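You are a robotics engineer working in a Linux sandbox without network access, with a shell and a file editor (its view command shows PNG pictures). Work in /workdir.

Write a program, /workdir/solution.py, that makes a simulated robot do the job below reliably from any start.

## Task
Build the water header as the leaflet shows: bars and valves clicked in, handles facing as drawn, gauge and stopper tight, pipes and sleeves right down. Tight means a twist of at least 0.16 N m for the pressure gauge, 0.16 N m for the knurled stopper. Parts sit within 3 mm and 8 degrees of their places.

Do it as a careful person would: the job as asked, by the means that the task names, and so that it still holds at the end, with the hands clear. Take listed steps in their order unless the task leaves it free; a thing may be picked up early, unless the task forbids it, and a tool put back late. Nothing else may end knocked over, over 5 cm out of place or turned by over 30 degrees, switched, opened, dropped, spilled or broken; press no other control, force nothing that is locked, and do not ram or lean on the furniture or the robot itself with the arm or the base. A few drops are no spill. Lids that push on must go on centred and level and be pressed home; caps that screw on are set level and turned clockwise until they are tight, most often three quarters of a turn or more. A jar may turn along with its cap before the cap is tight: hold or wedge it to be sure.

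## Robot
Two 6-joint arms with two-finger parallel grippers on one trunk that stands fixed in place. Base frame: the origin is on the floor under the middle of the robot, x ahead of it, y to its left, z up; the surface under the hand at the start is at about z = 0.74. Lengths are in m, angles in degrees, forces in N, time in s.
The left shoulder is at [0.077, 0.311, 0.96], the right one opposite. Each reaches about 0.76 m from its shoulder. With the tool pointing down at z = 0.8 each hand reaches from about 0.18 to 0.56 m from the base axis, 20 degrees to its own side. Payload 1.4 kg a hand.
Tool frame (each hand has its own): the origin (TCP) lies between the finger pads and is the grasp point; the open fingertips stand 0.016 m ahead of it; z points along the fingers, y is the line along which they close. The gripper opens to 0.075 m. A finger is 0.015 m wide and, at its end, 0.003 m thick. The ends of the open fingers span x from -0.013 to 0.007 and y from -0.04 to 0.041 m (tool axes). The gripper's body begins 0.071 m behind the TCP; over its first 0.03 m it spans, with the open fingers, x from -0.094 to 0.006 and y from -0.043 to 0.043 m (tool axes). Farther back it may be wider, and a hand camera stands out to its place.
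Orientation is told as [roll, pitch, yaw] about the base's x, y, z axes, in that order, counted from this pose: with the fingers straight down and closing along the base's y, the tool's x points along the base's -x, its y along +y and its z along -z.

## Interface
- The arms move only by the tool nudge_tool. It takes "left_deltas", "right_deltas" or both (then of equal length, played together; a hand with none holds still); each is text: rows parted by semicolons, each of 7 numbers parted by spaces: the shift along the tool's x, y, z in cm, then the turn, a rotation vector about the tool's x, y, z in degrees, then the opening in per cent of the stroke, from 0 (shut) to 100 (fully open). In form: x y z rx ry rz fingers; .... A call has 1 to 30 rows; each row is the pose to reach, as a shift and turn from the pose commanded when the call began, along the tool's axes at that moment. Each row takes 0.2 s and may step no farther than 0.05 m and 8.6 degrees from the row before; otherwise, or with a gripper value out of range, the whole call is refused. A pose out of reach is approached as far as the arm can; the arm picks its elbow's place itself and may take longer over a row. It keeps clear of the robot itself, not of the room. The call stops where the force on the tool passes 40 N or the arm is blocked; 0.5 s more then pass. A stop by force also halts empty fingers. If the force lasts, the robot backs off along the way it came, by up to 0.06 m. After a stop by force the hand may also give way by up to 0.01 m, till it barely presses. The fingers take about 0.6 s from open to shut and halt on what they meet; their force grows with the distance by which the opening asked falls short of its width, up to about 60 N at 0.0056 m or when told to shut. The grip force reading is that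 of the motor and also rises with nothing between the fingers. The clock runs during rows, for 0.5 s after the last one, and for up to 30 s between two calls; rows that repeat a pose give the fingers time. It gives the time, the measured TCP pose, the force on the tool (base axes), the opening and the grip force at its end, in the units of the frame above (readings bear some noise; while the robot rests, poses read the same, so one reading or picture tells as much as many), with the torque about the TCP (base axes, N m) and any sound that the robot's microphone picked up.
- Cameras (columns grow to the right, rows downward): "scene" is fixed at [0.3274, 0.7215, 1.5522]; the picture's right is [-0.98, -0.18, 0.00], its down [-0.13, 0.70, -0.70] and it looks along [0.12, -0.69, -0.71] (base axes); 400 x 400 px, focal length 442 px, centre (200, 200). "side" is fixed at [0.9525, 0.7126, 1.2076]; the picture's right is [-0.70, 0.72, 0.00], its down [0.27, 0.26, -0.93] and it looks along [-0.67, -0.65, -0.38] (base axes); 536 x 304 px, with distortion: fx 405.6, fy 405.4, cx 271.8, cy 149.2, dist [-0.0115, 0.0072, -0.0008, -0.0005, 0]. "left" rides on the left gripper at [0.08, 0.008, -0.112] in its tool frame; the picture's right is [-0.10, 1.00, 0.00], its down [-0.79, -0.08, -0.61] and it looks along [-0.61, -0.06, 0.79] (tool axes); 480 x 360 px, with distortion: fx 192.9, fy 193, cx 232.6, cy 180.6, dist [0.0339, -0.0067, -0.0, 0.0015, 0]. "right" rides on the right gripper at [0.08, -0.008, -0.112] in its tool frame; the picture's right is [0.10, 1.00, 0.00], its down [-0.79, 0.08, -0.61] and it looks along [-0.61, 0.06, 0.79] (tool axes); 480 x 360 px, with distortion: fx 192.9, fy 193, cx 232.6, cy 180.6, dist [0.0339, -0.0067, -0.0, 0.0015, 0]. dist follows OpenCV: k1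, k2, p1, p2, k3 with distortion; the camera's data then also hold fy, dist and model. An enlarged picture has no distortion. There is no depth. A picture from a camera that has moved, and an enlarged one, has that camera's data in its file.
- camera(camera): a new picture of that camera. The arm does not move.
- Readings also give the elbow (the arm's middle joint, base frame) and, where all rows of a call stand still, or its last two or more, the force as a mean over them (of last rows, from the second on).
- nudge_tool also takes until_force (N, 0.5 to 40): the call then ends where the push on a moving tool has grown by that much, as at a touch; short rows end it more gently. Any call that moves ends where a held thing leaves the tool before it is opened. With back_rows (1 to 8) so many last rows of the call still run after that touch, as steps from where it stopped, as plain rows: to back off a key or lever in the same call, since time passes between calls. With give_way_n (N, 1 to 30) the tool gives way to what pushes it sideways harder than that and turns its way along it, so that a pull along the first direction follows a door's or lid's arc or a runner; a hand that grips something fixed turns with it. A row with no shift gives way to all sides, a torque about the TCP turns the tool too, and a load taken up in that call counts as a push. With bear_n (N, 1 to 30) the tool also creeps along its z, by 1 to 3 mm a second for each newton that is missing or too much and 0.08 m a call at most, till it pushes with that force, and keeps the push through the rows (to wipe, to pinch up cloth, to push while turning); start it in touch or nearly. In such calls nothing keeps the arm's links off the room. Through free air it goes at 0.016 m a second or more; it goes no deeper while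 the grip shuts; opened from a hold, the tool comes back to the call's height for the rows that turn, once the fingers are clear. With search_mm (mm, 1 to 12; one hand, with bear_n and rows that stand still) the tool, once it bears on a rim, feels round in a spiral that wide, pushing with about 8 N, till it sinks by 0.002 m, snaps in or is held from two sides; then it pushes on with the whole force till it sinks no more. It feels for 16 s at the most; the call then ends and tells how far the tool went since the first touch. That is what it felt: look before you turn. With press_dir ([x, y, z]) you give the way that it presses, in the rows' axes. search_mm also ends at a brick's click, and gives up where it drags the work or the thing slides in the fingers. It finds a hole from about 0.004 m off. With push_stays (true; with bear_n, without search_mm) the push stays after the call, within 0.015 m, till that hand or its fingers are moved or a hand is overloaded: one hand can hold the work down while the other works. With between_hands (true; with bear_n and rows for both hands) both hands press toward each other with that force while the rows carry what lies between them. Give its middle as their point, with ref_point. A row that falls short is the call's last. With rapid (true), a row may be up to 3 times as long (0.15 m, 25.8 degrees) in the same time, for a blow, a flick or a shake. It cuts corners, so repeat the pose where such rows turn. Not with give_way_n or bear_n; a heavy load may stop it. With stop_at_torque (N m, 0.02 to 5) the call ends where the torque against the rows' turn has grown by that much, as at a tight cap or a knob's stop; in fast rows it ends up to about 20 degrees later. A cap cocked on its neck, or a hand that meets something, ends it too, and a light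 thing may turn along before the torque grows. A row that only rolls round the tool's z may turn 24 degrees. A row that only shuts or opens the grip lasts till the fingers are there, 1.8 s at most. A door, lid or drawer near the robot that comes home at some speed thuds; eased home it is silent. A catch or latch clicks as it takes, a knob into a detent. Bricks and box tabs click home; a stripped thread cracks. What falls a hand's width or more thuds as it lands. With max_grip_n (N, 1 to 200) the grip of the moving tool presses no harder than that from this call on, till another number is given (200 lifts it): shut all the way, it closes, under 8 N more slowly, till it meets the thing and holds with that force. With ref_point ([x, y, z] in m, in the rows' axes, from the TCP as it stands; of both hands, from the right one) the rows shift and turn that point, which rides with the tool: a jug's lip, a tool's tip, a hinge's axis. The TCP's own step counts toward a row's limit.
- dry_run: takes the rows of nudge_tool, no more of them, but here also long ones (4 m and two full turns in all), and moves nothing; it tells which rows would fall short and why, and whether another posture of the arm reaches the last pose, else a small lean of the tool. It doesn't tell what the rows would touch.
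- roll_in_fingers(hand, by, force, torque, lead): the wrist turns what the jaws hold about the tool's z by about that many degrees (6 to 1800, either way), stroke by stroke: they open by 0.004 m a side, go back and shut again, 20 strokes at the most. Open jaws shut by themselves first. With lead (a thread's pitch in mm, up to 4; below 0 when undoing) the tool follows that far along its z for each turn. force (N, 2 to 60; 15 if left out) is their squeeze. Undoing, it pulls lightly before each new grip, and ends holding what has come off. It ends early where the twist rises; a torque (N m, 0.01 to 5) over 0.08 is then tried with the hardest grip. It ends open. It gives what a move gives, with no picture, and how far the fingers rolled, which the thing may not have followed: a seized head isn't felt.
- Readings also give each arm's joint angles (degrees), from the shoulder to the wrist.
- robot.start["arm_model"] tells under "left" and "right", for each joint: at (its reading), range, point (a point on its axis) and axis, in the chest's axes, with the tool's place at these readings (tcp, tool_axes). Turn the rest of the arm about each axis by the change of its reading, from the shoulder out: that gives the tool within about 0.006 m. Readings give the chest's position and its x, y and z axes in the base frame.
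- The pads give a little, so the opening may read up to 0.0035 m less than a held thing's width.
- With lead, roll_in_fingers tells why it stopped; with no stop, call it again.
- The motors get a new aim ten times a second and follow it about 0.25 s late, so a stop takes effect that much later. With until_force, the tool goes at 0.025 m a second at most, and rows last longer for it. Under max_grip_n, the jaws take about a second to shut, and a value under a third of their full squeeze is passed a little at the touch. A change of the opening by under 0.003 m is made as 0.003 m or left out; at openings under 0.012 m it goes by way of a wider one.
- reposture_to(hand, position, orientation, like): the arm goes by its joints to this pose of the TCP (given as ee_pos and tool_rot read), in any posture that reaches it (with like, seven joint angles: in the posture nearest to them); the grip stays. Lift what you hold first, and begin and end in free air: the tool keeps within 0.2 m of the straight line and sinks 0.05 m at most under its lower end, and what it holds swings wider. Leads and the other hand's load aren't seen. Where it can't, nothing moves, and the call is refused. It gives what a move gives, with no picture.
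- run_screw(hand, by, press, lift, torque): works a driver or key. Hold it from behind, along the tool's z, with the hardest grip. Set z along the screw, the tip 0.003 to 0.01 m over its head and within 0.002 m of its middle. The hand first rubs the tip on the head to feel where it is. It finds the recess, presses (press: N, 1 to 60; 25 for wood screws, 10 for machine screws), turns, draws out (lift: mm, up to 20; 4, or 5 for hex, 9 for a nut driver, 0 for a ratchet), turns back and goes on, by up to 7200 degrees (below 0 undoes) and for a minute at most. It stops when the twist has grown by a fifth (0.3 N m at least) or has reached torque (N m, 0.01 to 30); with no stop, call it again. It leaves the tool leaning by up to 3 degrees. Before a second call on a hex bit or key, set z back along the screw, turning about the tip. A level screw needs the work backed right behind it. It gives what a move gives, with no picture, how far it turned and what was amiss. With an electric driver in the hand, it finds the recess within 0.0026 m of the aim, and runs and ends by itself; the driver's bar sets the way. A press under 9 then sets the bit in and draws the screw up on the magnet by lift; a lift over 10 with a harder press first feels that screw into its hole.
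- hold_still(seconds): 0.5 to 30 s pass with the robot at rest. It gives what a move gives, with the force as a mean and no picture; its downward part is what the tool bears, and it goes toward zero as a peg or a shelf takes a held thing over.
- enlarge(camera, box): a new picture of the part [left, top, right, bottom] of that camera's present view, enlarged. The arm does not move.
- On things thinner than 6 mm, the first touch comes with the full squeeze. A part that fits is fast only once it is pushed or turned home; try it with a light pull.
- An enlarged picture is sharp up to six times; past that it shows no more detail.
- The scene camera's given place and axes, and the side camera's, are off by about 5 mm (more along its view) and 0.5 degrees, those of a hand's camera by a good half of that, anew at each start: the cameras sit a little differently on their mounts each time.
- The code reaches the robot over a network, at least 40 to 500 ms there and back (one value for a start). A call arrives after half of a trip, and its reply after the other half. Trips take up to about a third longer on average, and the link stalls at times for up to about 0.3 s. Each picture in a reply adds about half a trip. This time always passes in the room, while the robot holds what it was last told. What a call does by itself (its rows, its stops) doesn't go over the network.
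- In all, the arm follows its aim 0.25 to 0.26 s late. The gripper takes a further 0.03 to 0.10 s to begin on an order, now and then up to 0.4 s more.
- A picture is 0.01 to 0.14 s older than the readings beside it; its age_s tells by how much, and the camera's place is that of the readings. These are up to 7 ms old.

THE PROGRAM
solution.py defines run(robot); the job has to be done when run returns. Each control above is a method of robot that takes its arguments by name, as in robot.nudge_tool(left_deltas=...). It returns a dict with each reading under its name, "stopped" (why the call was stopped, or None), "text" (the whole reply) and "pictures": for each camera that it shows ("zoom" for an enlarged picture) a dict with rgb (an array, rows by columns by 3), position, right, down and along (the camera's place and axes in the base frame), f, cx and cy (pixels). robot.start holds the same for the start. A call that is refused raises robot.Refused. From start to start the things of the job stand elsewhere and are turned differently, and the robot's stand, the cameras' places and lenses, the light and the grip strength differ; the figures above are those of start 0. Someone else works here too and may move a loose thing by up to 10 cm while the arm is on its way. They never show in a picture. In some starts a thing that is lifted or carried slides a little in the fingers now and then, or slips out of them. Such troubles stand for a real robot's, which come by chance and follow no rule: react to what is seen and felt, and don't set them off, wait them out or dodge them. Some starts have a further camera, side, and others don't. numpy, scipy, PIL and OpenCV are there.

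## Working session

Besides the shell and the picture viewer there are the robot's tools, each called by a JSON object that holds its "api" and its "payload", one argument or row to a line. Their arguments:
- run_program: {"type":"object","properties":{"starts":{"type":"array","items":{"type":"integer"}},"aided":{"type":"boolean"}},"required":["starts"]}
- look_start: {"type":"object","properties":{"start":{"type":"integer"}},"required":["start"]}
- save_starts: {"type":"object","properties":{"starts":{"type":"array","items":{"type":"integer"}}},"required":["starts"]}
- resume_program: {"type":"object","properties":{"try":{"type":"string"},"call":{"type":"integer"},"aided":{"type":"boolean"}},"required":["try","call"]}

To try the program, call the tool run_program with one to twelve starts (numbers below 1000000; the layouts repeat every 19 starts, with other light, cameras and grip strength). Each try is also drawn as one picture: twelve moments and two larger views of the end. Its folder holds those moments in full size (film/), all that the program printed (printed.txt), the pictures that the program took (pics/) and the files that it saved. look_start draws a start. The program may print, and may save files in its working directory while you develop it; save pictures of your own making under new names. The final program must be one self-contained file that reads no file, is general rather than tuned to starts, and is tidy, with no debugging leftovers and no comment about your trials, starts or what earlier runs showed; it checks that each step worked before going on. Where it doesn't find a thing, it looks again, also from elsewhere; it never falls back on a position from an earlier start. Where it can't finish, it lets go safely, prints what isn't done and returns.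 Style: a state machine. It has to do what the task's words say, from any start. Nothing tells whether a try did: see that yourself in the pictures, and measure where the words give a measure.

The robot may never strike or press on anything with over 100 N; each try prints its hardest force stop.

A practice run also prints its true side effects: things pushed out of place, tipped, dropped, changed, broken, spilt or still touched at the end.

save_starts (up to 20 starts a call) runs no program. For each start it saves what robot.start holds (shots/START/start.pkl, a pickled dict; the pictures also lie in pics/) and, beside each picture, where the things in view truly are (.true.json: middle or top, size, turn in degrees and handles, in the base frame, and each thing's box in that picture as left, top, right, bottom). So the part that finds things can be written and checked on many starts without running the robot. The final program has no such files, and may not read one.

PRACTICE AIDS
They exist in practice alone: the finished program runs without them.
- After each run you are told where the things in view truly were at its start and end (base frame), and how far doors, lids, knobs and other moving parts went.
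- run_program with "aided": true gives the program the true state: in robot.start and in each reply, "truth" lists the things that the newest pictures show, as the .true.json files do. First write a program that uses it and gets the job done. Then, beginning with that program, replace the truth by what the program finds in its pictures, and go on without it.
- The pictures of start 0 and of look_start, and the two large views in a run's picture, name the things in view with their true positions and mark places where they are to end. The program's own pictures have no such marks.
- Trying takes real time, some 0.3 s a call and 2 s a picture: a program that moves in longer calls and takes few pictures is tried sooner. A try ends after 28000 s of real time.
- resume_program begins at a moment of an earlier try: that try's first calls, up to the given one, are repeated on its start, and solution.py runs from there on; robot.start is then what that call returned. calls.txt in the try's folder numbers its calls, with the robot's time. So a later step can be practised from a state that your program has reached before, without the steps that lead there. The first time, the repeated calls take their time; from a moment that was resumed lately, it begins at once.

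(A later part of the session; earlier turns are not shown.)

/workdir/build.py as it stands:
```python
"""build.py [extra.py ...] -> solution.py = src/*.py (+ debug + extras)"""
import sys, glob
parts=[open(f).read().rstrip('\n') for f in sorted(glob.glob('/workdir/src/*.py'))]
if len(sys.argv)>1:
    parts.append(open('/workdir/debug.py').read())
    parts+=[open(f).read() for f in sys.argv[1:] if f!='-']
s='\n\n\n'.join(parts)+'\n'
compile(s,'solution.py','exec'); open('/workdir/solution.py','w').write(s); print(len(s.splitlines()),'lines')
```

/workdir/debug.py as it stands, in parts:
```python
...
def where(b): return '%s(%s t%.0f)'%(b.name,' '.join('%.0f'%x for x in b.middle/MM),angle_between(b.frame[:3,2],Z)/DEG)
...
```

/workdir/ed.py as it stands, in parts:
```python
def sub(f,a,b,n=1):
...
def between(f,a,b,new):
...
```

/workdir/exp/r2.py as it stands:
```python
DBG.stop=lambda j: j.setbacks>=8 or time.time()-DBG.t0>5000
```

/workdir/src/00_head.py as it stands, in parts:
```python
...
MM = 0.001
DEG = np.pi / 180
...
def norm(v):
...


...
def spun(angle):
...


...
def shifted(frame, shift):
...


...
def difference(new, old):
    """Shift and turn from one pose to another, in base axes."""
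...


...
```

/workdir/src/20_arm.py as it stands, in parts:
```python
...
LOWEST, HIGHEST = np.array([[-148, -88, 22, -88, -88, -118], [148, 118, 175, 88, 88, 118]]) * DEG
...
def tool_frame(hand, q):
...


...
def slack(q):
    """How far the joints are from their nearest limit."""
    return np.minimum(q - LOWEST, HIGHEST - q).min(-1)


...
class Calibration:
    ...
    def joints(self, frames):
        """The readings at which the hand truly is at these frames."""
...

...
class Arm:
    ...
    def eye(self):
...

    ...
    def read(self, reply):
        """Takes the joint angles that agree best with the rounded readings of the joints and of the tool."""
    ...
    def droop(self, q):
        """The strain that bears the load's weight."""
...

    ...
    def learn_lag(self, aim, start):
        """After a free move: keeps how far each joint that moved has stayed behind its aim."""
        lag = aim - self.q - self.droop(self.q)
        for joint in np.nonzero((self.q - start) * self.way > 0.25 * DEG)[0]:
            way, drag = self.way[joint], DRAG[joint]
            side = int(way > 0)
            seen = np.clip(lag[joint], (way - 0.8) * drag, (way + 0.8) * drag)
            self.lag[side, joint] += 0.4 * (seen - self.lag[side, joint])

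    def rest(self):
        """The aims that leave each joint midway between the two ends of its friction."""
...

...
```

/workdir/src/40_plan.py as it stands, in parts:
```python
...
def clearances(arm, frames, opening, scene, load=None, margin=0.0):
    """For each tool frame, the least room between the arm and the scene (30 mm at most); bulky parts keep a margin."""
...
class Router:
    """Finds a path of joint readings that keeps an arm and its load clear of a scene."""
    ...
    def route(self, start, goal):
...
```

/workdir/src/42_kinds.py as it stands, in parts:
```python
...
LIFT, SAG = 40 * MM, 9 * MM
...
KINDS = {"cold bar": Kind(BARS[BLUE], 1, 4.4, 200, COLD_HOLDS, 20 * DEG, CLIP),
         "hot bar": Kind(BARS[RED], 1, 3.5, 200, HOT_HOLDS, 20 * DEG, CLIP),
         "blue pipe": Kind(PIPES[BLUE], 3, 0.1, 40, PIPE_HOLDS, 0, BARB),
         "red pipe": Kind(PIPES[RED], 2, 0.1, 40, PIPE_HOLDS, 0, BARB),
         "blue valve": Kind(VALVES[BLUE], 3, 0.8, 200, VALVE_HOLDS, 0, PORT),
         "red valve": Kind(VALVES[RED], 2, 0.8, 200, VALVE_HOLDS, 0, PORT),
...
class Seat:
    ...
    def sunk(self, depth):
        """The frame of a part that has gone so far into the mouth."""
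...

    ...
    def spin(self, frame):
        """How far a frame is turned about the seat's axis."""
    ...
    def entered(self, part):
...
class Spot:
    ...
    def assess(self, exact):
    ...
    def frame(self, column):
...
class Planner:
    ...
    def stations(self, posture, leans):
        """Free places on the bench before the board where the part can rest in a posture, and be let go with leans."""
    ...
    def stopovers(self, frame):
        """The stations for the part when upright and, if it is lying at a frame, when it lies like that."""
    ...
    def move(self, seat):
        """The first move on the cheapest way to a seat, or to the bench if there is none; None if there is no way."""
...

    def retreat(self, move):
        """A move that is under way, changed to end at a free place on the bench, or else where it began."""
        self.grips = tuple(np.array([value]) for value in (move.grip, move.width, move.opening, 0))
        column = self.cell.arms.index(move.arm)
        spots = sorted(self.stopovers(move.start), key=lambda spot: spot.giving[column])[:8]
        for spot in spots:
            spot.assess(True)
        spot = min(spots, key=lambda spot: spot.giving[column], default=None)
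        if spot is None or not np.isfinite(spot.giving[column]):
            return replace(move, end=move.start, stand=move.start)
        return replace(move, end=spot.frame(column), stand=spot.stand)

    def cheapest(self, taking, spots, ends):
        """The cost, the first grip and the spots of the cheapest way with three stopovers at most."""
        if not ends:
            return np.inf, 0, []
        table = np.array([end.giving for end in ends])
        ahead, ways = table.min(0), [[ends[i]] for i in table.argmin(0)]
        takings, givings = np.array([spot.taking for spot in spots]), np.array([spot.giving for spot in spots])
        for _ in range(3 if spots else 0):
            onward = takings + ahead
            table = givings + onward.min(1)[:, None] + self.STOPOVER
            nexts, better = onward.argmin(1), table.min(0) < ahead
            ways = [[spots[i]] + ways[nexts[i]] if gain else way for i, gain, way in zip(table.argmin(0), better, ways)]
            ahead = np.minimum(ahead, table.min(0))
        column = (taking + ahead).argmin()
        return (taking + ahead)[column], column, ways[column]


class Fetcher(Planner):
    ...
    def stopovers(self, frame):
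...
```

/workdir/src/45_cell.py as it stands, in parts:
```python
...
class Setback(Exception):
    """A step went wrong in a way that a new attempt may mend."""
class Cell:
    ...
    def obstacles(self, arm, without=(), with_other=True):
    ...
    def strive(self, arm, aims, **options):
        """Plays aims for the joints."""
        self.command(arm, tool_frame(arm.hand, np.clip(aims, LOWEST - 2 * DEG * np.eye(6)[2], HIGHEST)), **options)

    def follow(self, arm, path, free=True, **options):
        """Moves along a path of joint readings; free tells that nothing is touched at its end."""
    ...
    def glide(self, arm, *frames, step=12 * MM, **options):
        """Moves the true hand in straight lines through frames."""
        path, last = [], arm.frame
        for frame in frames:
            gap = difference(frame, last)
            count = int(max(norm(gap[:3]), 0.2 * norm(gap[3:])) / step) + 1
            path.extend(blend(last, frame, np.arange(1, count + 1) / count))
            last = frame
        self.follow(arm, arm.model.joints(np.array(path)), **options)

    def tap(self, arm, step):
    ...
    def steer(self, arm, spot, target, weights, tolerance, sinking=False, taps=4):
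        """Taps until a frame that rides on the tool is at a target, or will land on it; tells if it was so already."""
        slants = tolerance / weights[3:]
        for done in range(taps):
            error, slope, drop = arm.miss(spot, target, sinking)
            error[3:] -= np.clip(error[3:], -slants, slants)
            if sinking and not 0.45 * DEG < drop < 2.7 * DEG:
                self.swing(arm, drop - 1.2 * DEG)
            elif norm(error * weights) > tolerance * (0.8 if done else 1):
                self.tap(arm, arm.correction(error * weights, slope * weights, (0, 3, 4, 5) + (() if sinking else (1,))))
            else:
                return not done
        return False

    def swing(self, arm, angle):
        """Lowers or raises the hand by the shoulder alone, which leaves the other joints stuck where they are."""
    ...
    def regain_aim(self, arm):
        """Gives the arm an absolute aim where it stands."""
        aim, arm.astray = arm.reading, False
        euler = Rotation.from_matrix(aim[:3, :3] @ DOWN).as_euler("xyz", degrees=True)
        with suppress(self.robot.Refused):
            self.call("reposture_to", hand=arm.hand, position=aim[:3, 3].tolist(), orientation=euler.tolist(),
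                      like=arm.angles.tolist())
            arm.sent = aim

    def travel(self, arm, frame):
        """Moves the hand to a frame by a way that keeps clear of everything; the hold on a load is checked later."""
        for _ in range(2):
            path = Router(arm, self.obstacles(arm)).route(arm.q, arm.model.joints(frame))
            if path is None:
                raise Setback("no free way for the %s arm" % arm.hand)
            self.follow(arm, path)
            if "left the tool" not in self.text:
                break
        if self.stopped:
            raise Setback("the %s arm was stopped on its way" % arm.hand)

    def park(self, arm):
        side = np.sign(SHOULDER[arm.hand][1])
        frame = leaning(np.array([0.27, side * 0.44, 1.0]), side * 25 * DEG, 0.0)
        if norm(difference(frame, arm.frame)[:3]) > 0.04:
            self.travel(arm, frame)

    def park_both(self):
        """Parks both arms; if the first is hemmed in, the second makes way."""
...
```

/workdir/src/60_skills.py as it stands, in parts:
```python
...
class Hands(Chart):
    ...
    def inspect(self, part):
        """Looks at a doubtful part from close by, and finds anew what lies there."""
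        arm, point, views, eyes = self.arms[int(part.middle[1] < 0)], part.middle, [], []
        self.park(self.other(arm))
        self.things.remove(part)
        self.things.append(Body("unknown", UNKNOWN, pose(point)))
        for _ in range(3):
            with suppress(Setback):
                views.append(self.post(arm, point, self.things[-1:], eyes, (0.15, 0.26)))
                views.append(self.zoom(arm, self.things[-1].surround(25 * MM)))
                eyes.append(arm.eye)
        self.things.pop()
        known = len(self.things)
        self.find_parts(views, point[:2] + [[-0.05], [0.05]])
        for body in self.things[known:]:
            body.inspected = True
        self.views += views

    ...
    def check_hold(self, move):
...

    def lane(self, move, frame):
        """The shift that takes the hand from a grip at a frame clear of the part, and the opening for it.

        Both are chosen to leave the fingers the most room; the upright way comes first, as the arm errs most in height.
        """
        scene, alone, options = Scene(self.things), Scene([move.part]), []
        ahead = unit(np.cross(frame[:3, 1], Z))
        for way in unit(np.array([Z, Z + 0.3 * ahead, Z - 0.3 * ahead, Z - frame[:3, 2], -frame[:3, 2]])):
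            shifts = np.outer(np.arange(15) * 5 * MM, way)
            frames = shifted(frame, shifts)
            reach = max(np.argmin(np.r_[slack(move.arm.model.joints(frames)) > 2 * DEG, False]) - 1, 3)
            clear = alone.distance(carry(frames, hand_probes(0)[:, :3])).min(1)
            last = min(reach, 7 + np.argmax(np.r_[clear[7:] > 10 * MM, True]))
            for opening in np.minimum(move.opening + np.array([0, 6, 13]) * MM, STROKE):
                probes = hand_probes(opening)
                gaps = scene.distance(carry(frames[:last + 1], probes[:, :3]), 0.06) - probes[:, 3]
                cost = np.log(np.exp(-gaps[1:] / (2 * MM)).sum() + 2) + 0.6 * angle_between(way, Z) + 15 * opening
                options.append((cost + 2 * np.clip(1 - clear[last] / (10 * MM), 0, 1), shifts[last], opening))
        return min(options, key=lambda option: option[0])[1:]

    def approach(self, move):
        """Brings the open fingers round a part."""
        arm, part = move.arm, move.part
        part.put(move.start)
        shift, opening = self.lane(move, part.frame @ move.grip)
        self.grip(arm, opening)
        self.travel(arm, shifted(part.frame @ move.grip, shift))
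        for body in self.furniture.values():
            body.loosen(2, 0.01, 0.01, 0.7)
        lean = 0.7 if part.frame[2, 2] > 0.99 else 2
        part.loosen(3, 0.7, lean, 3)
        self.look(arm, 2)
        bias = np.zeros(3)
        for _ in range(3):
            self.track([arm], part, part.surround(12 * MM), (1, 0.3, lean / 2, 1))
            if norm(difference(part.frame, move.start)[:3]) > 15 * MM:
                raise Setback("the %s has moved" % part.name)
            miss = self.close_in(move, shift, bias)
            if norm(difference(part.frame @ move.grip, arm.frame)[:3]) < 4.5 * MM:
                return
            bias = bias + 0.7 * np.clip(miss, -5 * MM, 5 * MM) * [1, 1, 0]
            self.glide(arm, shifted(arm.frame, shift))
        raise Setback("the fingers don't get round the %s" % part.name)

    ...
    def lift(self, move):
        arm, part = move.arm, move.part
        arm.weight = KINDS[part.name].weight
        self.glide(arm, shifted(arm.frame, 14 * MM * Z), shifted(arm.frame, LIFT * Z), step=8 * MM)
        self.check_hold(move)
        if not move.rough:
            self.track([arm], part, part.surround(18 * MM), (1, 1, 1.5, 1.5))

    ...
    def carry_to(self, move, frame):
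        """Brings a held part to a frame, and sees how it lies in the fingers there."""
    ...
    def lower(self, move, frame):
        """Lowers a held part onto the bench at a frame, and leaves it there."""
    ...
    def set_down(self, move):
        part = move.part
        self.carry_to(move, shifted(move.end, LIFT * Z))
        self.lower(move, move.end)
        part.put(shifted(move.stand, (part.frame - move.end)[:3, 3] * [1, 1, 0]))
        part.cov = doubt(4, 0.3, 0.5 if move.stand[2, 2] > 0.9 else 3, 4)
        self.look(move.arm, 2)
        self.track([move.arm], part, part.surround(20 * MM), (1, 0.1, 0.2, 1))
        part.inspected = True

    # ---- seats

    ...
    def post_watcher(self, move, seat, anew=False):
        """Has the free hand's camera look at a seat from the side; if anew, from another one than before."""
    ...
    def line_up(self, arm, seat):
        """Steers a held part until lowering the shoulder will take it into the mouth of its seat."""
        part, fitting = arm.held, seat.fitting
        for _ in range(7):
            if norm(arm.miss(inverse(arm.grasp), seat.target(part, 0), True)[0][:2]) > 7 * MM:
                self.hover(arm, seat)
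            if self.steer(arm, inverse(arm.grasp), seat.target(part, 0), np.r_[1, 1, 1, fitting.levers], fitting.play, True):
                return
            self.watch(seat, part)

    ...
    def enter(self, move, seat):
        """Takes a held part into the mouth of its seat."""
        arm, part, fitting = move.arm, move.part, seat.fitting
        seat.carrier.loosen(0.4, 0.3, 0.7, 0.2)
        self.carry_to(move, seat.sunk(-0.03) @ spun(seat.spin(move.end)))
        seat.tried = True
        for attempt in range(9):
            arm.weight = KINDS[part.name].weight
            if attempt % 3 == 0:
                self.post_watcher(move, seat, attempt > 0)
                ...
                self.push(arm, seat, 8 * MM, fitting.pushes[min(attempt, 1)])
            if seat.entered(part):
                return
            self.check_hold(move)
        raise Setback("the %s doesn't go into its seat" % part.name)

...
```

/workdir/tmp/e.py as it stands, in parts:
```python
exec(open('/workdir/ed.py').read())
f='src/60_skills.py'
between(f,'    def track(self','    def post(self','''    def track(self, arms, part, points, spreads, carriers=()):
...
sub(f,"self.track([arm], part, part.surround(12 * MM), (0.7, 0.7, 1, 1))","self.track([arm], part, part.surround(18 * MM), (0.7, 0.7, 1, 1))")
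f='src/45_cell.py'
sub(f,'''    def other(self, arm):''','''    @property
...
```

```bash
cd /workdir && cat ed.py && python - <<'EOF'
exec(open('ed.py').read())
f='src/20_arm.py'
sub(f,'''    """How far the joints are from their nearest limit."""
    return np.minimum(q - LOWEST, HIGHEST - q).min(-1)''','''    """How far the joints are from their nearest limit; a nearly straight elbow counts for less, as it adds little reach."""
    worth = np.where(np.arange(6) == 2, np.clip(q / (56 * DEG), 0.3, 1), 1)
    return np.minimum((q - LOWEST) * worth, HIGHEST - q).min(-1)''')
sub(f,'''        """After a free move: keeps how far each joint that moved has stayed behind its aim."""
        lag = aim - self.q - self.droop(self.q)
''','''        """After a free move: keeps how far each joint that moved has stayed behind its aim, unless that aim is lost."""
        lag = aim - self.q - self.droop(self.q)
        if abs(lag).max() > 4.5 * DEG:
            self.astray = True
            return
''')
f='src/45_cell.py'
sub(f,'np.clip(aims, LOWEST - 2 * DEG * np.eye(6)[2], HIGHEST)','np.clip(aims, LOWEST, HIGHEST)')
sub(f,'''        """Moves the true hand in straight lines through frames."""''','''        """Moves the true hand in straight lines through frames, as far as they are within its reach."""''')
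sub(f,'''        self.follow(arm, arm.model.joints(np.array(path)), **options)
''','''        path = arm.model.joints(np.array(path))
        reach = np.argmin(np.r_[slack(path) > min(slack(arm.q), 0) - DEG, False])
        if reach:
            self.follow(arm, path[:reach], **options)
''')
sub(f,'''            error[3:] -= np.clip(error[3:], -slants, slants)
            if sinking and''','''            error[3:] -= np.clip(error[3:], -slants, slants)
            if norm(error[:3]) > 18 * MM:
                break
            if sinking and''')
sub(f,'''        aim, arm.astray = arm.reading, False
''','''        aim, arm.astray = tool_frame(arm.hand, np.clip(arm.rest(), LOWEST, HIGHEST)), False
''')
sub(f,'''        for _ in range(2):
            path = Router(arm, self.obstacles(arm)).route(arm.q, arm.model.joints(frame))
            if path is None:''','''        goal = arm.model.joints(frame)
        for _ in range(2):
            path = Router(arm, self.obstacles(arm)).route(arm.q, goal) if slack(goal) > -DEG else None
            if path is None:''')
sub(f,'''        if norm(difference(frame, arm.frame)[:3]) > 0.04:
            self.travel(arm, frame)
''','''        if norm(difference(frame, arm.frame)[:3]) > 0.04:
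            self.travel(arm, frame)
            arm.astray = True
''')
f='src/60_skills.py'
sub(f,'''    def lane(self, move, frame):''','''    def check_grasp(self, move, above):
        """Makes sure that a part, as it now lies in the fingers, can be brought to a frame and on to the end of its move."""
        self.check_hold(move)
        arm, frames = move.arm, np.array([above, move.end]) @ move.arm.grasp
        room = clearances(arm, frames[1:], move.width, self.obstacles(arm, with_other=False))[0]
        if slack(arm.model.joints(frames)).min() < 0 or room < -3 * MM:
            raise Setback("the %s has slid too far in the fingers" % move.part.name)

    def lane(self, move, frame):''')
sub(f,'''        arm, part = move.arm, move.part
        self.travel(arm, frame @ arm.grasp)
        self.check_hold(move)
''','''        arm, part = move.arm, move.part
        self.check_grasp(move, frame)
        self.travel(arm, frame @ arm.grasp)
        self.check_hold(move)
''')
sub(f,'''        self.carry_to(move, shifted(move.end, LIFT * Z))
        self.lower(move, move.end)
''','''        self.carry_to(move, shifted(move.end, LIFT * Z))
        self.check_grasp(move, shifted(move.end, 8 * MM * Z))
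        self.lower(move, move.end)
''')
sub(f,'''        part.inspected = True

    # ---- seats''','''        part.inspected = part.support > 0.55

    # ---- seats''')
sub(f,'''            arm.weight = KINDS[part.name].weight
            if attempt % 3 == 0:
                self.post_watcher(move, seat, attempt > 0)
''','''            arm.weight = KINDS[part.name].weight
            if attempt % 3 == 0:
                self.post_watcher(move, seat, attempt > 0)
            self.check_grasp(move, seat.sunk(-self.HOVER) @ spun(seat.spin(move.end)))
''')
sub(f,'''            if seat.entered(part):
                return
            self.check_hold(move)
''','''            if seat.entered(part) or self.clicks > 0:
                return
''')
sub(f,'''        for _ in range(7):
            if norm(arm.miss''','''        for _ in range(7):
            if seat.entered(part):
                return
            if norm(arm.miss''')
f='src/42_kinds.py'
between(f,'    def retreat(self, move):','    def cheapest(self','''    def retreat(self, move):
        """A move that is under way, changed to end at a free place on the bench, or else where it began.

        The part is put down in a posture in which it rests if the hand can do that, and else as it hangs.
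        """
        self.grips = tuple(np.array([value]) for value in (move.arm.grasp, move.width, move.opening, 0))
        column = self.cell.arms.index(move.arm)
        for spots in (self.stopovers(move.start), self.stations(move.part.frame[:3, :3], (0,))):
            for spot in sorted(spots, key=lambda spot: spot.giving[column])[:12]:
                spot.assess(True)
                if spot.giving[column] < 9:
                    return replace(move, end=spot.frame(column), stand=spot.stand)
        return replace(move, end=move.start, stand=move.start)

''')
EOF
grep -n "with_other" src/*.py
```

```text
def sub(f,a,b,n=1):
    f='/workdir/'+f; s=open(f).read(); assert a in s,(f,a); open(f,'w').write(s.replace(a,b) if n==0 else s.replace(a,b,n))
def between(f,a,b,new):
    f='/workdir/'+f; s=open(f).read(); i=s.index(a); j=s.index(b,i+1) if b else len(s); open(f,'w').write(s[:i]+new+s[j:])
src/45_cell.py:24:    def obstacles(self, arm, without=(), with_other=True):
src/45_cell.py:26:        return Scene(bodies + (self.other(arm).bodies if with_other else []))
src/60_skills.py:81:        room = clearances(arm, frames[1:], move.width, self.obstacles(arm, with_other=False))[0]
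```

```bash
cd /workdir; time ./T exp/t_mock.py 6 15 2>&1 | tail; time ./T exp/t_plan.py | cut -c1-330
```

```text
setback: the sleeve doesn't go into its seat
setback: the sleeve doesn't go into its seat
setback: the sleeve doesn't go into its seat
the header is built
setback: no free way for the right arm
not done: red valve, red pipe, sleeve
6 done 19 setbacks 3 sim 2196 real 101
15 done 16 setbacks 1 sim 1562 real 90
0 47s bva 18: !4r24[a149 t-18>a180 t0_] l24[a90 t-30>a-60 t60] l24[a-60 t20>a-2 t20]
1 47s 
2 16s 
3 47s sleeve NONE(1)
4 41s rva 20: !5r24[a-63 t-24>a-90 t-20_] r24[a90 t-35>a60 t55] l24[a60 t30>a-1 t30]
5 30s rva 13: !6r11[a19 t51>a-75 t-40] l24[a-150 t30>a-1 t30] | ssl 9: !5r19[a-79 t34>a-31 t-55]
6 34s sst 5: ROUGHr29[a15 t30>a45 t30_] r29[a45 t8>a60 t5_] r29[a-120 t-35>a16 t55] | rva 13: !5r11[a-28 t30>a-45 t-60] l24[a-120 t30>a1 t30]
7 54s hba 19: !5l28[a80 t30>a-30 t30_] r24[a60 t40>a150 t-30~] l24[a-60 t25>a-30 t25] | rva 22: !4r16[a-42 t31>a90 t30_] r11[a-90 t-30>a60 t60] l24[a-30 t30>a0 t30] | ssl 8: !4r19[a72 t33>a-30 t-55]
8 30s rva 22: !5r16[a-70 t-19>a120 t-20_] r11[a-60 t-30>a60 t60] l24[a-30 t35>a1 t35]
9 35s 
10 35s rva 26: !6r11[a-33 t25>a-11 t31_] r11[a-120 t-30>a60 t60] r24[a-15 t25>a13 t25]
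11 34s ssl 4: ROUGHr19[a-88 t0>a65 t0_] r19[a118 t-31>a44 t55]
12 26s rva 24: !5r16[a-40 t-17>a-0 t30_] l24[a90 t-30>a-60 t60] l24[a-60 t30>a0 t30]
13 39s rva 13: !5r11[a-28 t30>a-45 t-60] l24[a-120 t30>a0 t30]
14 25s ssl 6: !4r19[a-84 t-34>a31 t55] | sleeve NONE(0)
15 35s rva 8: ROUGH!4r16[a-60 t10>a60 t10_] l24[a-107 t-31>a-45 t60] l24[a-60 t30>a1 t30]
16 44s rva 13: !5r11[a-11 t30>a-45 t-60] l24[a-120 t25>a3 t25]
17 33s rva 7: ROUGHr24[a138 t0>a138 t0_] ROUGHr16[a138 t0>a138 t0_] l24[a48 t-29>a-45 t60] l24[a-60 t35>a-1 t35]
18 44s rva 5: ROUGHr11[a-60 t20>a60 t20_] l24[a51 t-37>a-45 t55] l24[a-60 t30>a1 t30]
real	1m42.190s
user	3m7.274s
sys	0m2.509s

real	5m56.341s
user	11m17.006s
sys	0m12.568s
```

```bash
cd /workdir; grep -n "PICK\|SETBACK\|SURVEY" tmp/mock15.txt | cut -c1-190 | sed -n '8,24p'; grep -n -B12 -m1 "SETBACK" tmp/mock6.txt | cut -c1-150; grep -n "PICK sleeve\|SETBACK" tmp/mock6.txt | cut -c1-190
```

```text
94:PICK cold bar(344 336 762 t99) left cost 6.9 w24 at [336.5 298.6 766.5] az 40 tilt 50 -> at [242.3 228.6 788.9] az 127 tilt 31 bench risk 1.2
107:PICK cold bar(273 241 761 t0) left cost 0.3 w24 at [257.2 219.9 786.7] az -60 tilt 10 -> at [457.5  18.3 809.1] az -29 tilt 10 seat risk 0.2
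140:PICK stopper(446 -302 760 t0) right cost 3.0 w29 at [ 439.8 -302.   777.2] az -0 tilt 30 -> at [548.8 -25.5 845.4] az 46 tilt 30 seat risk 1.4
174:PICK gauge(441 -201 766 t0) right cost 0.3 w47 at [ 437.6 -202.2  781.3] az 15 tilt 10 -> at [459.5 -50.9 828.9] az 46 tilt 10 seat risk 0.0
209:PICK red valve(366 -306 779 t0) right cost 2.9 w24 at [ 366.9 -306.9  786. ] az 20 tilt 45 -> at [546.1  92.7 851.3] az 16 tilt 45 seat risk 0.8
241:PICK red valve(490 -456 757 t90) right cost 8.0 w16 at [ 470.  -431.   764.3] az -60 tilt 10 -> at [301.   81.8 764.3] az 60 tilt 10 rough risk 4.1
252:PICK blue valve(361 -206 778 t0) right cost 1.5 w24 at [ 361.9 -207.3  785.9] az 17 tilt 35 -> at [453.8 115.5 832.1] az 16 tilt 35 seat risk 0.7
288:PICK blue valve(347 3 774 t0) left cost 0.9 w24 at [345.8   1.5 783.4] az -120 tilt 10 -> at [455.5  66.7 833.9] az 1 tilt 10 seat risk 0.4
319:PICK blue valve(363 -256 779 t0) right cost 0.6 w24 at [ 364.7 -256.7  787.6] az 18 tilt 20 -> at [456.5  15.6 833.2] az 16 tilt 20 seat risk 0.1
357:SURVEY
359:SURVEY
361:SURVEY
363:SURVEY
365:SURVEY
367:PICK red pipe(559 256 796 t0) left cost 0.9 w16 at [556.2 255.5 793.4] az 15 tilt 35 -> at [547.5  95.6 895.6] az -29 tilt 35 seat risk 0.4
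406:PICK blue pipe(549 406 796 t0) left cost 0.7 w16 at [548.8 402.  794.7] az 90 tilt 15 -> at [454.6 118.6 876.9] az -29 tilt 15 seat risk 0.6
447:PICK blue pipe(552 356 796 t0) left cost 0.9 w16 at [551.2 352.1 794.7] az 75 tilt 15 -> at [457.2  70.  876.9] az -59 tilt 15 seat risk 0.5
645-  watch sup 0.80/0.80 xy -5.5 -4.4 depth 18.0 rot -1.7 1.1 -0.0 
646-  watch sup 0.80/0.80 xy -3.7 -0.8 depth -4.4 rot 0.4 -0.2 0.0 land -4.03 -0.29
647-  swing -0.8 F [0 0 0]
648-  watch sup 0.80/0.80 xy -0.0 0.0 depth 5.0 rot 0.0 0.0 0.0 
649-  swing 1.7 F [0 0 0]
650-  watch sup 0.80/0.80 xy -1.0 -6.3 depth 19.6 rot -1.4 -0.5 0.0 
651-  watch sup 0.80/0.80 xy -0.0 0.0 depth 5.0 rot 0.0 0.0 0.0 
652-  swing 1.7 F [0 0 0]
653-  watch sup 0.80/0.80 xy -4.8 -5.3 depth 20.3 rot -1.9 1.2 -0.0 
654-  watch sup 0.80/0.80 xy -0.0 0.0 depth 5.0 rot 0.0 0.0 0.0 
655-  swing 1.7 F [0 0 0]
656-  watch sup 0.80/0.80 xy -4.9 -5.0 depth 18.1 rot -1.7 1.1 -0.0 
657:*** SETBACK the sleeve doesn't go into its seat
544:PICK sleeve(429 -224 764 t0) left cost 2.6 w19 at [ 425.5 -217.   774.5] az -60 tilt 40 -> at [541.4  98.1 948.3] az -29 tilt 40 seat risk 2.0
570:PICK sleeve(428 -174 764 t0) left cost 2.2 w19 at [ 423.  -168.6  775.1] az -45 tilt 35 -> at [543.2  48.  948.9] az -31 tilt 35 seat risk 1.7
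589:PICK sleeve(430 -274 764 t0) right cost 2.4 w19 at [ 422.9 -273.6  774.5] az -0 tilt 40 -> at [450.6 111.6 928.3] az 48 tilt 40 seat risk 1.9
657:*** SETBACK the sleeve doesn't go into its seat
662:PICK sleeve(300 -159 744 t22) left cost 4.2 w19 at [ 300.2 -159.   757.5] az -148 tilt 2 -> at [451.4 119.4 930.5] az -27 tilt 20 seat risk 4.0
688:PICK sleeve(432 -324 764 t0) right cost 1.9 w19 at [ 425.5 -323.6  775.7] az -0 tilt 30 -> at [452.4  62.8 929.5] az 45 tilt 30 seat risk 1.6
750:*** SETBACK the sleeve doesn't go into its seat
755:PICK sleeve(433 -373 764 t0) right cost 2.6 w19 at [ 426.2 -371.6  775.1] az -15 tilt 35 -> at [450.1  65.5 928.9] az 15 tilt 35 seat risk 1.8
855:*** SETBACK the sleeve doesn't go into its seat
860:PICK sleeve(302 -239 744 t22) right cost 4.1 w19 at [ 299.6 -240.4  757.6] az 30 tilt 13 -> at [455.   60.5 928.9] az 75 tilt 35 seat risk 3.2
885:PICK sleeve(298 -160 741 t23) right cost 6.0 w19 at [ 298.4 -159.8  757.4] az 18 tilt 0 -> at [ 301.3 -158.2  767.3] az 18 tilt 0 rough risk 4.3
896:PICK sleeve(300 -159 744 t23) right cost 2.6 w19 at [ 300.  -158.9  758.1] az 27 tilt 2 -> at [453.3  14.4 930. ] az 32 tilt 25 seat risk 2.3
```

```bash
cd /workdir && python - <<'EOF'
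exec(open('ed.py').read())
f='src/60_skills.py'
sub(f,'''        for _ in range(3):
            self.swing(arm, max(''','''        for _ in range(0 if seat.entered(arm.held) else 3):
            self.swing(arm, max(''')
EOF
python build.py exp/r2.py && mkdir -p bak/046 && cp src/*.py bak/046/; rm -rf runs/04[0-4]*/pics; df -h /workdir | tail -1
```

```text
3060 lines
/dev/vda        252G  4.1G   78G   5% /
```

{"api": "run_program", "payload": {
  "starts": [45,48,50,54,56,57,42,51],
  "aided": true
}}

```text
start 45: the program ran to its end; ended at 2786 s after 1417 calls; force stops 0; side effects: none; picture: runs/046_start45/film.png
truly, at the start (base frame, m): blue pipe stub middle [0.586, 0.446, 0.796], turned -91.0 degrees; copper sleeve middle [0.394, -0.39, 0.749], turned -15.0 degrees; blue pipe stub middle [0.585, 0.396, 0.796], turned -91.0 degrees; copper sleeve middle [0.362, -0.297, 0.764], turned -96.0 degrees; blue pipe stub middle [0.584, 0.346, 0.796], turned -91.0 degrees; copper sleeve middle [0.367, -0.247, 0.764], turned -96.0 degrees; red pipe stub middle [0.583, 0.296, 0.796], turned -91.0 degrees; copper sleeve middle [0.372, -0.198, 0.764], turned -96.0 degrees; red pipe stub middle [0.582, 0.246, 0.796], turned -91.0 degrees; copper sleeve middle [0.377, -0.148, 0.764], turned -96.0 degrees; cold water bar middle [0.389, 0.363, 0.761], turned 90.0 degrees; blue handled valve middle [0.485, -0.12, 0.775], turned 73.0 degrees; blue handled valve middle [0.441, -0.205, 0.778], turned -96.0 degrees; blue handled valve middle [0.436, -0.254, 0.778], turned -96.0 degrees; hot water bar middle [0.53, 0.234, 0.77], turned 80.0 degrees; red handled valve middle [0.431, -0.304, 0.778], turned -96.0 degrees
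truly, at the end (base frame, m): blue pipe stub middle [0.46, 0.02, 0.878], turned -120.0 degrees; copper sleeve middle [0.46, 0.02, 0.846], turned 32.0 degrees; blue pipe stub middle [0.46, 0.069, 0.878], turned -94.0 degrees; copper sleeve middle [0.553, 0.046, 0.866], turned -68.0 degrees; blue pipe stub middle [0.46, 0.12, 0.878], turned -121.0 degrees; copper sleeve middle [0.459, 0.069, 0.846], turned -64.0 degrees; red pipe stub middle [0.552, 0.046, 0.898], turned -92.0 degrees; copper sleeve middle [0.553, 0.095, 0.866], turned -21.0 degrees; red pipe stub middle [0.552, 0.095, 0.898], turned -121.0 degrees; copper sleeve middle [0.461, 0.12, 0.846], turned -36.0 degrees; cold water bar middle [0.46, 0.048, 0.783], turned -90.0 degrees; blue handled valve middle [0.454, 0.12, 0.824], turned -90.0 degrees; blue handled valve middle [0.454, 0.07, 0.824], turned -91.0 degrees; blue handled valve middle [0.454, 0.02, 0.824], turned -90.0 degrees; hot water bar middle [0.552, 0.048, 0.803], turned -90.0 degrees; red handled valve middle [0.546, 0.095, 0.844], turned -91.0 degrees
setback: the cold bar doesn't show where it should
setback: the cold bar doesn't show where it should
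setback: the right hand finds no place to look from
the header is built

start 48: the program ran to its end; ended at 2695 s after 1537 calls; force stops 0; side effects: none; picture: runs/046_start48/film.png
truly, at the start (base frame, m): blue pipe stub middle [0.477, 0.364, 0.796], turned -76.0 degrees; copper sleeve middle [0.469, -0.517, 0.748], turned 121.0 degrees; blue pipe stub middle [0.489, 0.315, 0.796], turned -76.0 degrees; copper sleeve middle [0.425, -0.42, 0.764], turned -90.0 degrees; blue pipe stub middle [0.5, 0.266, 0.796], turned -76.0 degrees; copper sleeve middle [0.425, -0.37, 0.764], turned -90.0 degrees; red pipe stub middle [0.512, 0.218, 0.796], turned -76.0 degrees; copper sleeve middle [0.425, -0.32, 0.764], turned -90.0 degrees; red pipe stub middle [0.524, 0.169, 0.796], turned -76.0 degrees; copper sleeve middle [0.425, -0.27, 0.764], turned -90.0 degrees; cold water bar middle [0.288, 0.153, 0.764], turned 4.0 degrees; blue handled valve middle [0.494, -0.27, 0.778], turned -90.0 degrees; blue handled valve middle [0.494, -0.32, 0.778], turned -90.0 degrees; blue handled valve middle [0.494, -0.37, 0.778], turned -90.0 degrees; hot water bar middle [0.427, 0.25, 0.777], turned -76.0 degrees; red handled valve middle [0.494, -0.42, 0.778], turned -90.0 degrees
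truly, at the end (base frame, m): blue pipe stub middle [0.46, 0.02, 0.878], turned 170.0 degrees; copper sleeve middle [0.459, -0.08, 0.846], turned -133.0 degrees; blue pipe stub middle [0.46, -0.03, 0.878], turned -63.0 degrees; copper sleeve middle [0.552, -0.005, 0.866], turned -48.0 degrees; blue pipe stub middle [0.46, -0.08, 0.878], turned -139.0 degrees; copper sleeve middle [0.459, 0.02, 0.846], turned -34.0 degrees; red pipe stub middle [0.553, -0.054, 0.898], turned -91.0 degrees; copper sleeve middle [0.552, -0.055, 0.866], turned -61.0 degrees; red pipe stub middle [0.552, -0.005, 0.898], turned -138.0 degrees; copper sleeve middle [0.46, -0.03, 0.846], turned -64.0 degrees; cold water bar middle [0.46, -0.052, 0.783], turned -90.0 degrees; blue handled valve middle [0.454, -0.03, 0.824], turned -91.0 degrees; blue handled valve middle [0.454, -0.08, 0.824], turned -90.0 degrees; blue handled valve middle [0.454, 0.02, 0.824], turned -91.0 degrees; hot water bar middle [0.552, -0.052, 0.803], turned -90.0 degrees; red handled valve middle [0.546, -0.005, 0.844], turned -91.0 degrees
setback: the cold bar doesn't show where it should
setback: the fingers didn't close on the red valve as they should
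setback: the fingers didn't close on the red valve as they should
setback: the fingers didn't close on the red valve as they should
the header is built

start 50: the program ran to its end; ended at 2400 s after 1518 calls; force stops 0; side effects: none; picture: runs/046_start50/film.png
truly, at the start (base frame, m): blue pipe stub middle [0.589, 0.41, 0.796], turned -106.0 degrees; copper sleeve middle [0.425, -0.37, 0.764], turned -90.0 degrees; blue pipe stub middle [0.575, 0.362, 0.796], turned -106.0 degrees; copper sleeve middle [0.425, -0.32, 0.764], turned -90.0 degrees; blue pipe stub middle [0.562, 0.314, 0.796], turned -106.0 degrees; copper sleeve middle [0.425, -0.27, 0.764], turned -90.0 degrees; red pipe stub middle [0.548, 0.266, 0.796], turned -106.0 degrees; copper sleeve middle [0.425, -0.22, 0.764], turned -90.0 degrees; red pipe stub middle [0.534, 0.218, 0.796], turned -106.0 degrees; copper sleeve middle [0.425, -0.17, 0.764], turned -90.0 degrees; cold water bar middle [0.368, 0.249, 0.77], turned -109.0 degrees; blue handled valve middle [0.498, -0.12, 0.774], turned -169.0 degrees; blue handled valve middle [0.494, -0.22, 0.778], turned -90.0 degrees; blue handled valve middle [0.494, -0.27, 0.778], turned -90.0 degrees; hot water bar middle [0.49, 0.336, 0.777], turned -106.0 degrees; red handled valve middle [0.494, -0.32, 0.778], turned -90.0 degrees
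truly, at the end (base frame, m): blue pipe stub middle [0.459, 0.02, 0.878], turned 167.0 degrees; copper sleeve middle [0.459, 0.02, 0.846], turned 16.0 degrees; blue pipe stub middle [0.46, 0.12, 0.878], turned 161.0 degrees; copper sleeve middle [0.552, 0.095, 0.866], turned -48.0 degrees; blue pipe stub middle [0.46, 0.07, 0.878], turned -165.0 degrees; copper sleeve middle [0.552, 0.045, 0.866], turned -59.0 degrees; red pipe stub middle [0.552, 0.095, 0.898], turned -121.0 degrees; copper sleeve middle [0.46, 0.07, 0.846], turned -60.0 degrees; red pipe stub middle [0.552, 0.045, 0.898], turned -74.0 degrees; copper sleeve middle [0.46, 0.12, 0.846], turned -61.0 degrees; cold water bar middle [0.46, 0.048, 0.783], turned -90.0 degrees; blue handled valve middle [0.454, 0.02, 0.824], turned -88.0 degrees; blue handled valve middle [0.454, 0.07, 0.824], turned -91.0 degrees; blue handled valve middle [0.454, 0.12, 0.824], turned -91.0 degrees; hot water bar middle [0.552, 0.048, 0.803], turned -90.0 degrees; red handled valve middle [0.546, 0.095, 0.844], turned -90.0 degrees
setback: the red valve doesn't show where it should
setback: the sleeve doesn't go into its seat
the header is built

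start 54: the program ran to its end; ended at 2670 s after 1653 calls; force stops 0; side effects: none; picture: runs/046_start54/film.png
truly, at the start (base frame, m): blue pipe stub middle [0.458, 0.509, 0.796], turned -67.0 degrees; copper sleeve middle [0.453, -0.357, 0.75], turned -13.0 degrees; blue pipe stub middle [0.477, 0.462, 0.796], turned -67.0 degrees; copper sleeve middle [0.425, -0.27, 0.764], turned -90.0 degrees; blue pipe stub middle [0.497, 0.416, 0.796], turned -67.0 degrees; copper sleeve middle [0.425, -0.22, 0.764], turned -90.0 degrees; red pipe stub middle [0.516, 0.37, 0.796], turned -67.0 degrees; copper sleeve middle [0.425, -0.17, 0.764], turned -90.0 degrees; red pipe stub middle [0.535, 0.324, 0.796], turned -67.0 degrees; copper sleeve middle [0.448, -0.096, 0.764], turned 161.0 degrees; cold water bar middle [0.286, 0.356, 0.761], turned -80.0 degrees; blue handled valve middle [0.494, -0.12, 0.778], turned -90.0 degrees; blue handled valve middle [0.494, -0.17, 0.778], turned -90.0 degrees; blue handled valve middle [0.494, -0.22, 0.778], turned -90.0 degrees; hot water bar middle [0.41, 0.483, 0.77], turned 126.0 degrees; red handled valve middle [0.494, -0.27, 0.778], turned -90.0 degrees
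truly, at the end (base frame, m): blue pipe stub middle [0.46, 0.07, 0.878], turned -141.0 degrees; copper sleeve middle [0.46, 0.069, 0.846], turned -142.0 degrees; blue pipe stub middle [0.46, 0.12, 0.878], turned -104.0 degrees; copper sleeve middle [0.553, 0.096, 0.866], turned -47.0 degrees; blue pipe stub middle [0.46, 0.17, 0.878], turned -54.0 degrees; copper sleeve middle [0.46, 0.17, 0.846], turned -44.0 degrees; red pipe stub middle [0.552, 0.146, 0.898], turned -97.0 degrees; copper sleeve middle [0.46, 0.12, 0.846], turned -63.0 degrees; red pipe stub middle [0.553, 0.095, 0.898], turned -52.0 degrees; copper sleeve middle [0.552, 0.146, 0.866], turned -125.0 degrees; cold water bar middle [0.46, 0.098, 0.783], turned -90.0 degrees; blue handled valve middle [0.454, 0.17, 0.824], turned -90.0 degrees; blue handled valve middle [0.454, 0.12, 0.824], turned -91.0 degrees; blue handled valve middle [0.454, 0.07, 0.824], turned -91.0 degrees; hot water bar middle [0.552, 0.098, 0.803], turned -90.0 degrees; red handled valve middle [0.546, 0.145, 0.844], turned -90.0 degrees
setback: the right arm was stopped on its way
setback: the right arm was stopped on its way
the header is built

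start 56: the program ran to its end; ended at 2159 s after 1608 calls; force stops 0; side effects: none; picture: runs/046_start56/film.png
truly, at the start (base frame, m): blue pipe stub middle [0.557, 0.457, 0.796], turned -87.0 degrees; copper sleeve middle [0.445, -0.4, 0.748], turned -102.0 degrees; blue pipe stub middle [0.56, 0.407, 0.796], turned -87.0 degrees; copper sleeve middle [0.431, -0.311, 0.764], turned -90.0 degrees; blue pipe stub middle [0.563, 0.357, 0.796], turned -87.0 degrees; copper sleeve middle [0.431, -0.261, 0.764], turned -90.0 degrees; red pipe stub middle [0.566, 0.307, 0.796], turned -87.0 degrees; copper sleeve middle [0.431, -0.211, 0.764], turned -90.0 degrees; red pipe stub middle [0.568, 0.257, 0.796], turned -87.0 degrees; copper sleeve middle [0.43, -0.161, 0.764], turned -90.0 degrees; cold water bar middle [0.398, 0.268, 0.77], turned -73.0 degrees; blue handled valve middle [0.499, -0.161, 0.778], turned -90.0 degrees; blue handled valve middle [0.5, -0.211, 0.778], turned -90.0 degrees; blue handled valve middle [0.5, -0.261, 0.778], turned -90.0 degrees; hot water bar middle [0.49, 0.4, 0.77], turned -84.0 degrees; red handled valve middle [0.5, -0.311, 0.778], turned -90.0 degrees
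truly, at the end (base frame, m): blue pipe stub middle [0.459, 0.07, 0.878], turned -171.0 degrees; copper sleeve middle [0.461, 0.12, 0.846], turned 25.0 degrees; blue pipe stub middle [0.46, 0.12, 0.878], turned 176.0 degrees; copper sleeve middle [0.46, 0.07, 0.846], turned -45.0 degrees; blue pipe stub middle [0.459, 0.02, 0.878], turned -146.0 degrees; copper sleeve middle [0.459, 0.02, 0.846], turned -28.0 degrees; red pipe stub middle [0.553, 0.046, 0.898], turned -99.0 degrees; copper sleeve middle [0.551, 0.095, 0.866], turned -73.0 degrees; red pipe stub middle [0.552, 0.095, 0.898], turned -133.0 degrees; copper sleeve middle [0.553, 0.045, 0.866], turned -70.0 degrees; cold water bar middle [0.46, 0.048, 0.783], turned -90.0 degrees; blue handled valve middle [0.454, 0.12, 0.824], turned -92.0 degrees; blue handled valve middle [0.454, 0.07, 0.824], turned -90.0 degrees; blue handled valve middle [0.454, 0.02, 0.824], turned -90.0 degrees; hot water bar middle [0.552, 0.048, 0.803], turned -90.0 degrees; red handled valve middle [0.546, 0.095, 0.844], turned -90.0 degrees
setback: the hot bar has slipped from the hand
setback: the right arm was stopped on its way
setback: the sleeve doesn't go into its seat
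the header is built

start 57: the program ran to its end; ended at 2512 s after 1587 calls; force stops 0; side effects: none; picture: runs/046_start57/film.png
truly, at the start (base frame, m): blue pipe stub middle [0.454, 0.39, 0.796], turned -82.0 degrees; copper sleeve middle [0.349, -0.457, 0.764], turned -96.0 degrees; blue pipe stub middle [0.461, 0.34, 0.796], turned -82.0 degrees; copper sleeve middle [0.354, -0.407, 0.764], turned -96.0 degrees; blue pipe stub middle [0.468, 0.291, 0.796], turned -82.0 degrees; copper sleeve middle [0.359, -0.358, 0.764], turned -96.0 degrees; red pipe stub middle [0.475, 0.241, 0.796], turned -82.0 degrees; copper sleeve middle [0.364, -0.308, 0.764], turned -96.0 degrees; red pipe stub middle [0.482, 0.192, 0.796], turned -82.0 degrees; copper sleeve middle [0.369, -0.258, 0.764], turned -96.0 degrees; cold water bar middle [0.235, 0.232, 0.763], turned 138.0 degrees; blue handled valve middle [0.488, -0.188, 0.76], turned -3.0 degrees; blue handled valve middle [0.433, -0.315, 0.778], turned -96.0 degrees; blue handled valve middle [0.428, -0.364, 0.778], turned -96.0 degrees; hot water bar middle [0.404, 0.194, 0.77], turned -66.0 degrees; red handled valve middle [0.423, -0.414, 0.778], turned -96.0 degrees
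truly, at the end (base frame, m): blue pipe stub middle [0.459, -0.031, 0.878], turned -101.0 degrees; copper sleeve middle [0.459, 0.02, 0.846], turned -23.0 degrees; blue pipe stub middle [0.46, 0.069, 0.878], turned 156.0 degrees; copper sleeve middle [0.551, 0.045, 0.866], turned -8.0 degrees; blue pipe stub middle [0.459, 0.02, 0.878], turned -146.0 degrees; copper sleeve middle [0.46, 0.069, 0.846], turned -23.0 degrees; red pipe stub middle [0.552, 0.045, 0.898], turned -131.0 degrees; copper sleeve middle [0.553, -0.004, 0.866], turned -34.0 degrees; red pipe stub middle [0.553, -0.004, 0.898], turned -97.0 degrees; copper sleeve middle [0.46, -0.032, 0.846], turned -77.0 degrees; cold water bar middle [0.46, -0.002, 0.783], turned -90.0 degrees; blue handled valve middle [0.454, -0.03, 0.824], turned -91.0 degrees; blue handled valve middle [0.454, 0.07, 0.824], turned -89.0 degrees; blue handled valve middle [0.454, 0.02, 0.824], turned -90.0 degrees; hot water bar middle [0.552, -0.002, 0.803], turned -90.0 degrees; red handled valve middle [0.546, 0.045, 0.844], turned -91.0 degrees
setback: the gauge doesn't show where it should
setback: the fingers didn't close on the blue valve as they should
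setback: the fingers didn't close on the blue valve as they should
not done: gauge

start 42: the program ran to its end; ended at 3780 s after 2251 calls; force stops 0; side effects: mf pipe0 is still touched; mf pipe2 is still touched; picture: runs/046_start42/film.png
truly, at the start (base frame, m): blue pipe stub middle [0.592, 0.501, 0.796], turned -89.0 degrees; copper sleeve middle [0.414, -0.39, 0.764], turned -86.0 degrees; blue pipe stub middle [0.593, 0.451, 0.796], turned -89.0 degrees; copper sleeve middle [0.411, -0.34, 0.764], turned -86.0 degrees; blue pipe stub middle [0.594, 0.401, 0.796], turned -89.0 degrees; copper sleeve middle [0.408, -0.29, 0.764], turned -86.0 degrees; red pipe stub middle [0.594, 0.351, 0.796], turned -89.0 degrees; copper sleeve middle [0.405, -0.24, 0.764], turned -86.0 degrees; red pipe stub middle [0.595, 0.301, 0.796], turned -89.0 degrees; copper sleeve middle [0.451, -0.13, 0.748], turned 7.0 degrees; cold water bar middle [0.34, 0.387, 0.762], turned -42.0 degrees; blue handled valve middle [0.47, -0.186, 0.778], turned -86.0 degrees; blue handled valve middle [0.474, -0.236, 0.778], turned -86.0 degrees; blue handled valve middle [0.477, -0.286, 0.778], turned -86.0 degrees; hot water bar middle [0.52, 0.332, 0.77], turned 96.0 degrees; red handled valve middle [0.48, -0.336, 0.778], turned -86.0 degrees
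truly, at the end (base frame, m): blue pipe stub middle [0.456, 0.125, 0.878], turned -115.0 degrees; copper sleeve middle [0.415, -0.39, 0.764], turned -86.0 degrees; blue pipe stub middle [0.494, 0.073, 0.76], turned 179.0 degrees; copper sleeve middle [0.411, -0.34, 0.764], turned -86.0 degrees; blue pipe stub middle [0.476, 0.117, 0.892], turned -138.0 degrees; copper sleeve middle [0.408, -0.29, 0.764], turned -86.0 degrees; red pipe stub middle [0.552, 0.045, 0.898], turned -105.0 degrees; copper sleeve middle [0.405, -0.24, 0.764], turned -86.0 degrees; red pipe stub middle [0.553, 0.095, 0.898], turned -114.0 degrees; copper sleeve middle [0.451, -0.13, 0.748], turned 7.0 degrees; cold water bar middle [0.46, 0.048, 0.783], turned -90.0 degrees; blue handled valve middle [0.453, 0.121, 0.824], turned -92.0 degrees; blue handled valve middle [0.454, 0.02, 0.824], turned -90.0 degrees; blue handled valve middle [0.454, 0.07, 0.824], turned -90.0 degrees; hot water bar middle [0.552, 0.048, 0.803], turned -90.0 degrees; red handled valve middle [0.547, 0.095, 0.844], turned -91.0 degrees
setback: the blue pipe isn't in its seat
setback: the blue pipe isn't in its seat
setback: the blue pipe isn't in its seat
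setback: the blue pipe isn't in its seat
setback: the blue pipe doesn't go into its seat

start 51: the program ran to its end; ended at 2088 s after 1500 calls; force stops 0; side effects: none; picture: runs/046_start51/film.png
truly, at the start (base frame, m): blue pipe stub middle [0.521, 0.483, 0.796], turned -81.0 degrees; copper sleeve middle [0.401, -0.347, 0.764], turned -91.0 degrees; blue pipe stub middle [0.529, 0.433, 0.796], turned -81.0 degrees; copper sleeve middle [0.402, -0.297, 0.764], turned -91.0 degrees; blue pipe stub middle [0.537, 0.384, 0.796], turned -81.0 degrees; copper sleeve middle [0.403, -0.247, 0.764], turned -91.0 degrees; red pipe stub middle [0.544, 0.335, 0.796], turned -81.0 degrees; copper sleeve middle [0.404, -0.197, 0.764], turned -91.0 degrees; red pipe stub middle [0.552, 0.285, 0.796], turned -81.0 degrees; copper sleeve middle [0.419, -0.118, 0.763], turned -140.0 degrees; cold water bar middle [0.321, 0.38, 0.764], turned 65.0 degrees; blue handled valve middle [0.473, -0.149, 0.778], turned -91.0 degrees; blue handled valve middle [0.473, -0.199, 0.778], turned -91.0 degrees; blue handled valve middle [0.472, -0.249, 0.778], turned -91.0 degrees; hot water bar middle [0.438, 0.442, 0.77], turned -95.0 degrees; red handled valve middle [0.471, -0.299, 0.778], turned -91.0 degrees
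truly, at the end (base frame, m): blue pipe stub middle [0.459, 0.02, 0.878], turned -168.0 degrees; copper sleeve middle [0.46, 0.12, 0.846], turned -33.0 degrees; blue pipe stub middle [0.46, 0.12, 0.878], turned 173.0 degrees; copper sleeve middle [0.459, 0.019, 0.846], turned -48.0 degrees; blue pipe stub middle [0.46, 0.071, 0.878], turned -157.0 degrees; copper sleeve middle [0.554, 0.096, 0.866], turned -44.0 degrees; red pipe stub middle [0.552, 0.045, 0.898], turned -110.0 degrees; copper sleeve middle [0.46, 0.071, 0.846], turned -59.0 degrees; red pipe stub middle [0.555, 0.096, 0.898], turned -118.0 degrees; copper sleeve middle [0.551, 0.045, 0.866], turned -137.0 degrees; cold water bar middle [0.46, 0.048, 0.783], turned -90.0 degrees; blue handled valve middle [0.453, 0.12, 0.824], turned -90.0 degrees; blue handled valve middle [0.454, 0.02, 0.824], turned -90.0 degrees; blue handled valve middle [0.454, 0.07, 0.824], turned -90.0 degrees; hot water bar middle [0.552, 0.048, 0.803], turned -90.0 degrees; red handled valve middle [0.547, 0.096, 0.845], turned -90.0 degrees
setback: the hot bar has slid too far in the fingers
setback: the right hand finds no place to look from
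the header is built
```

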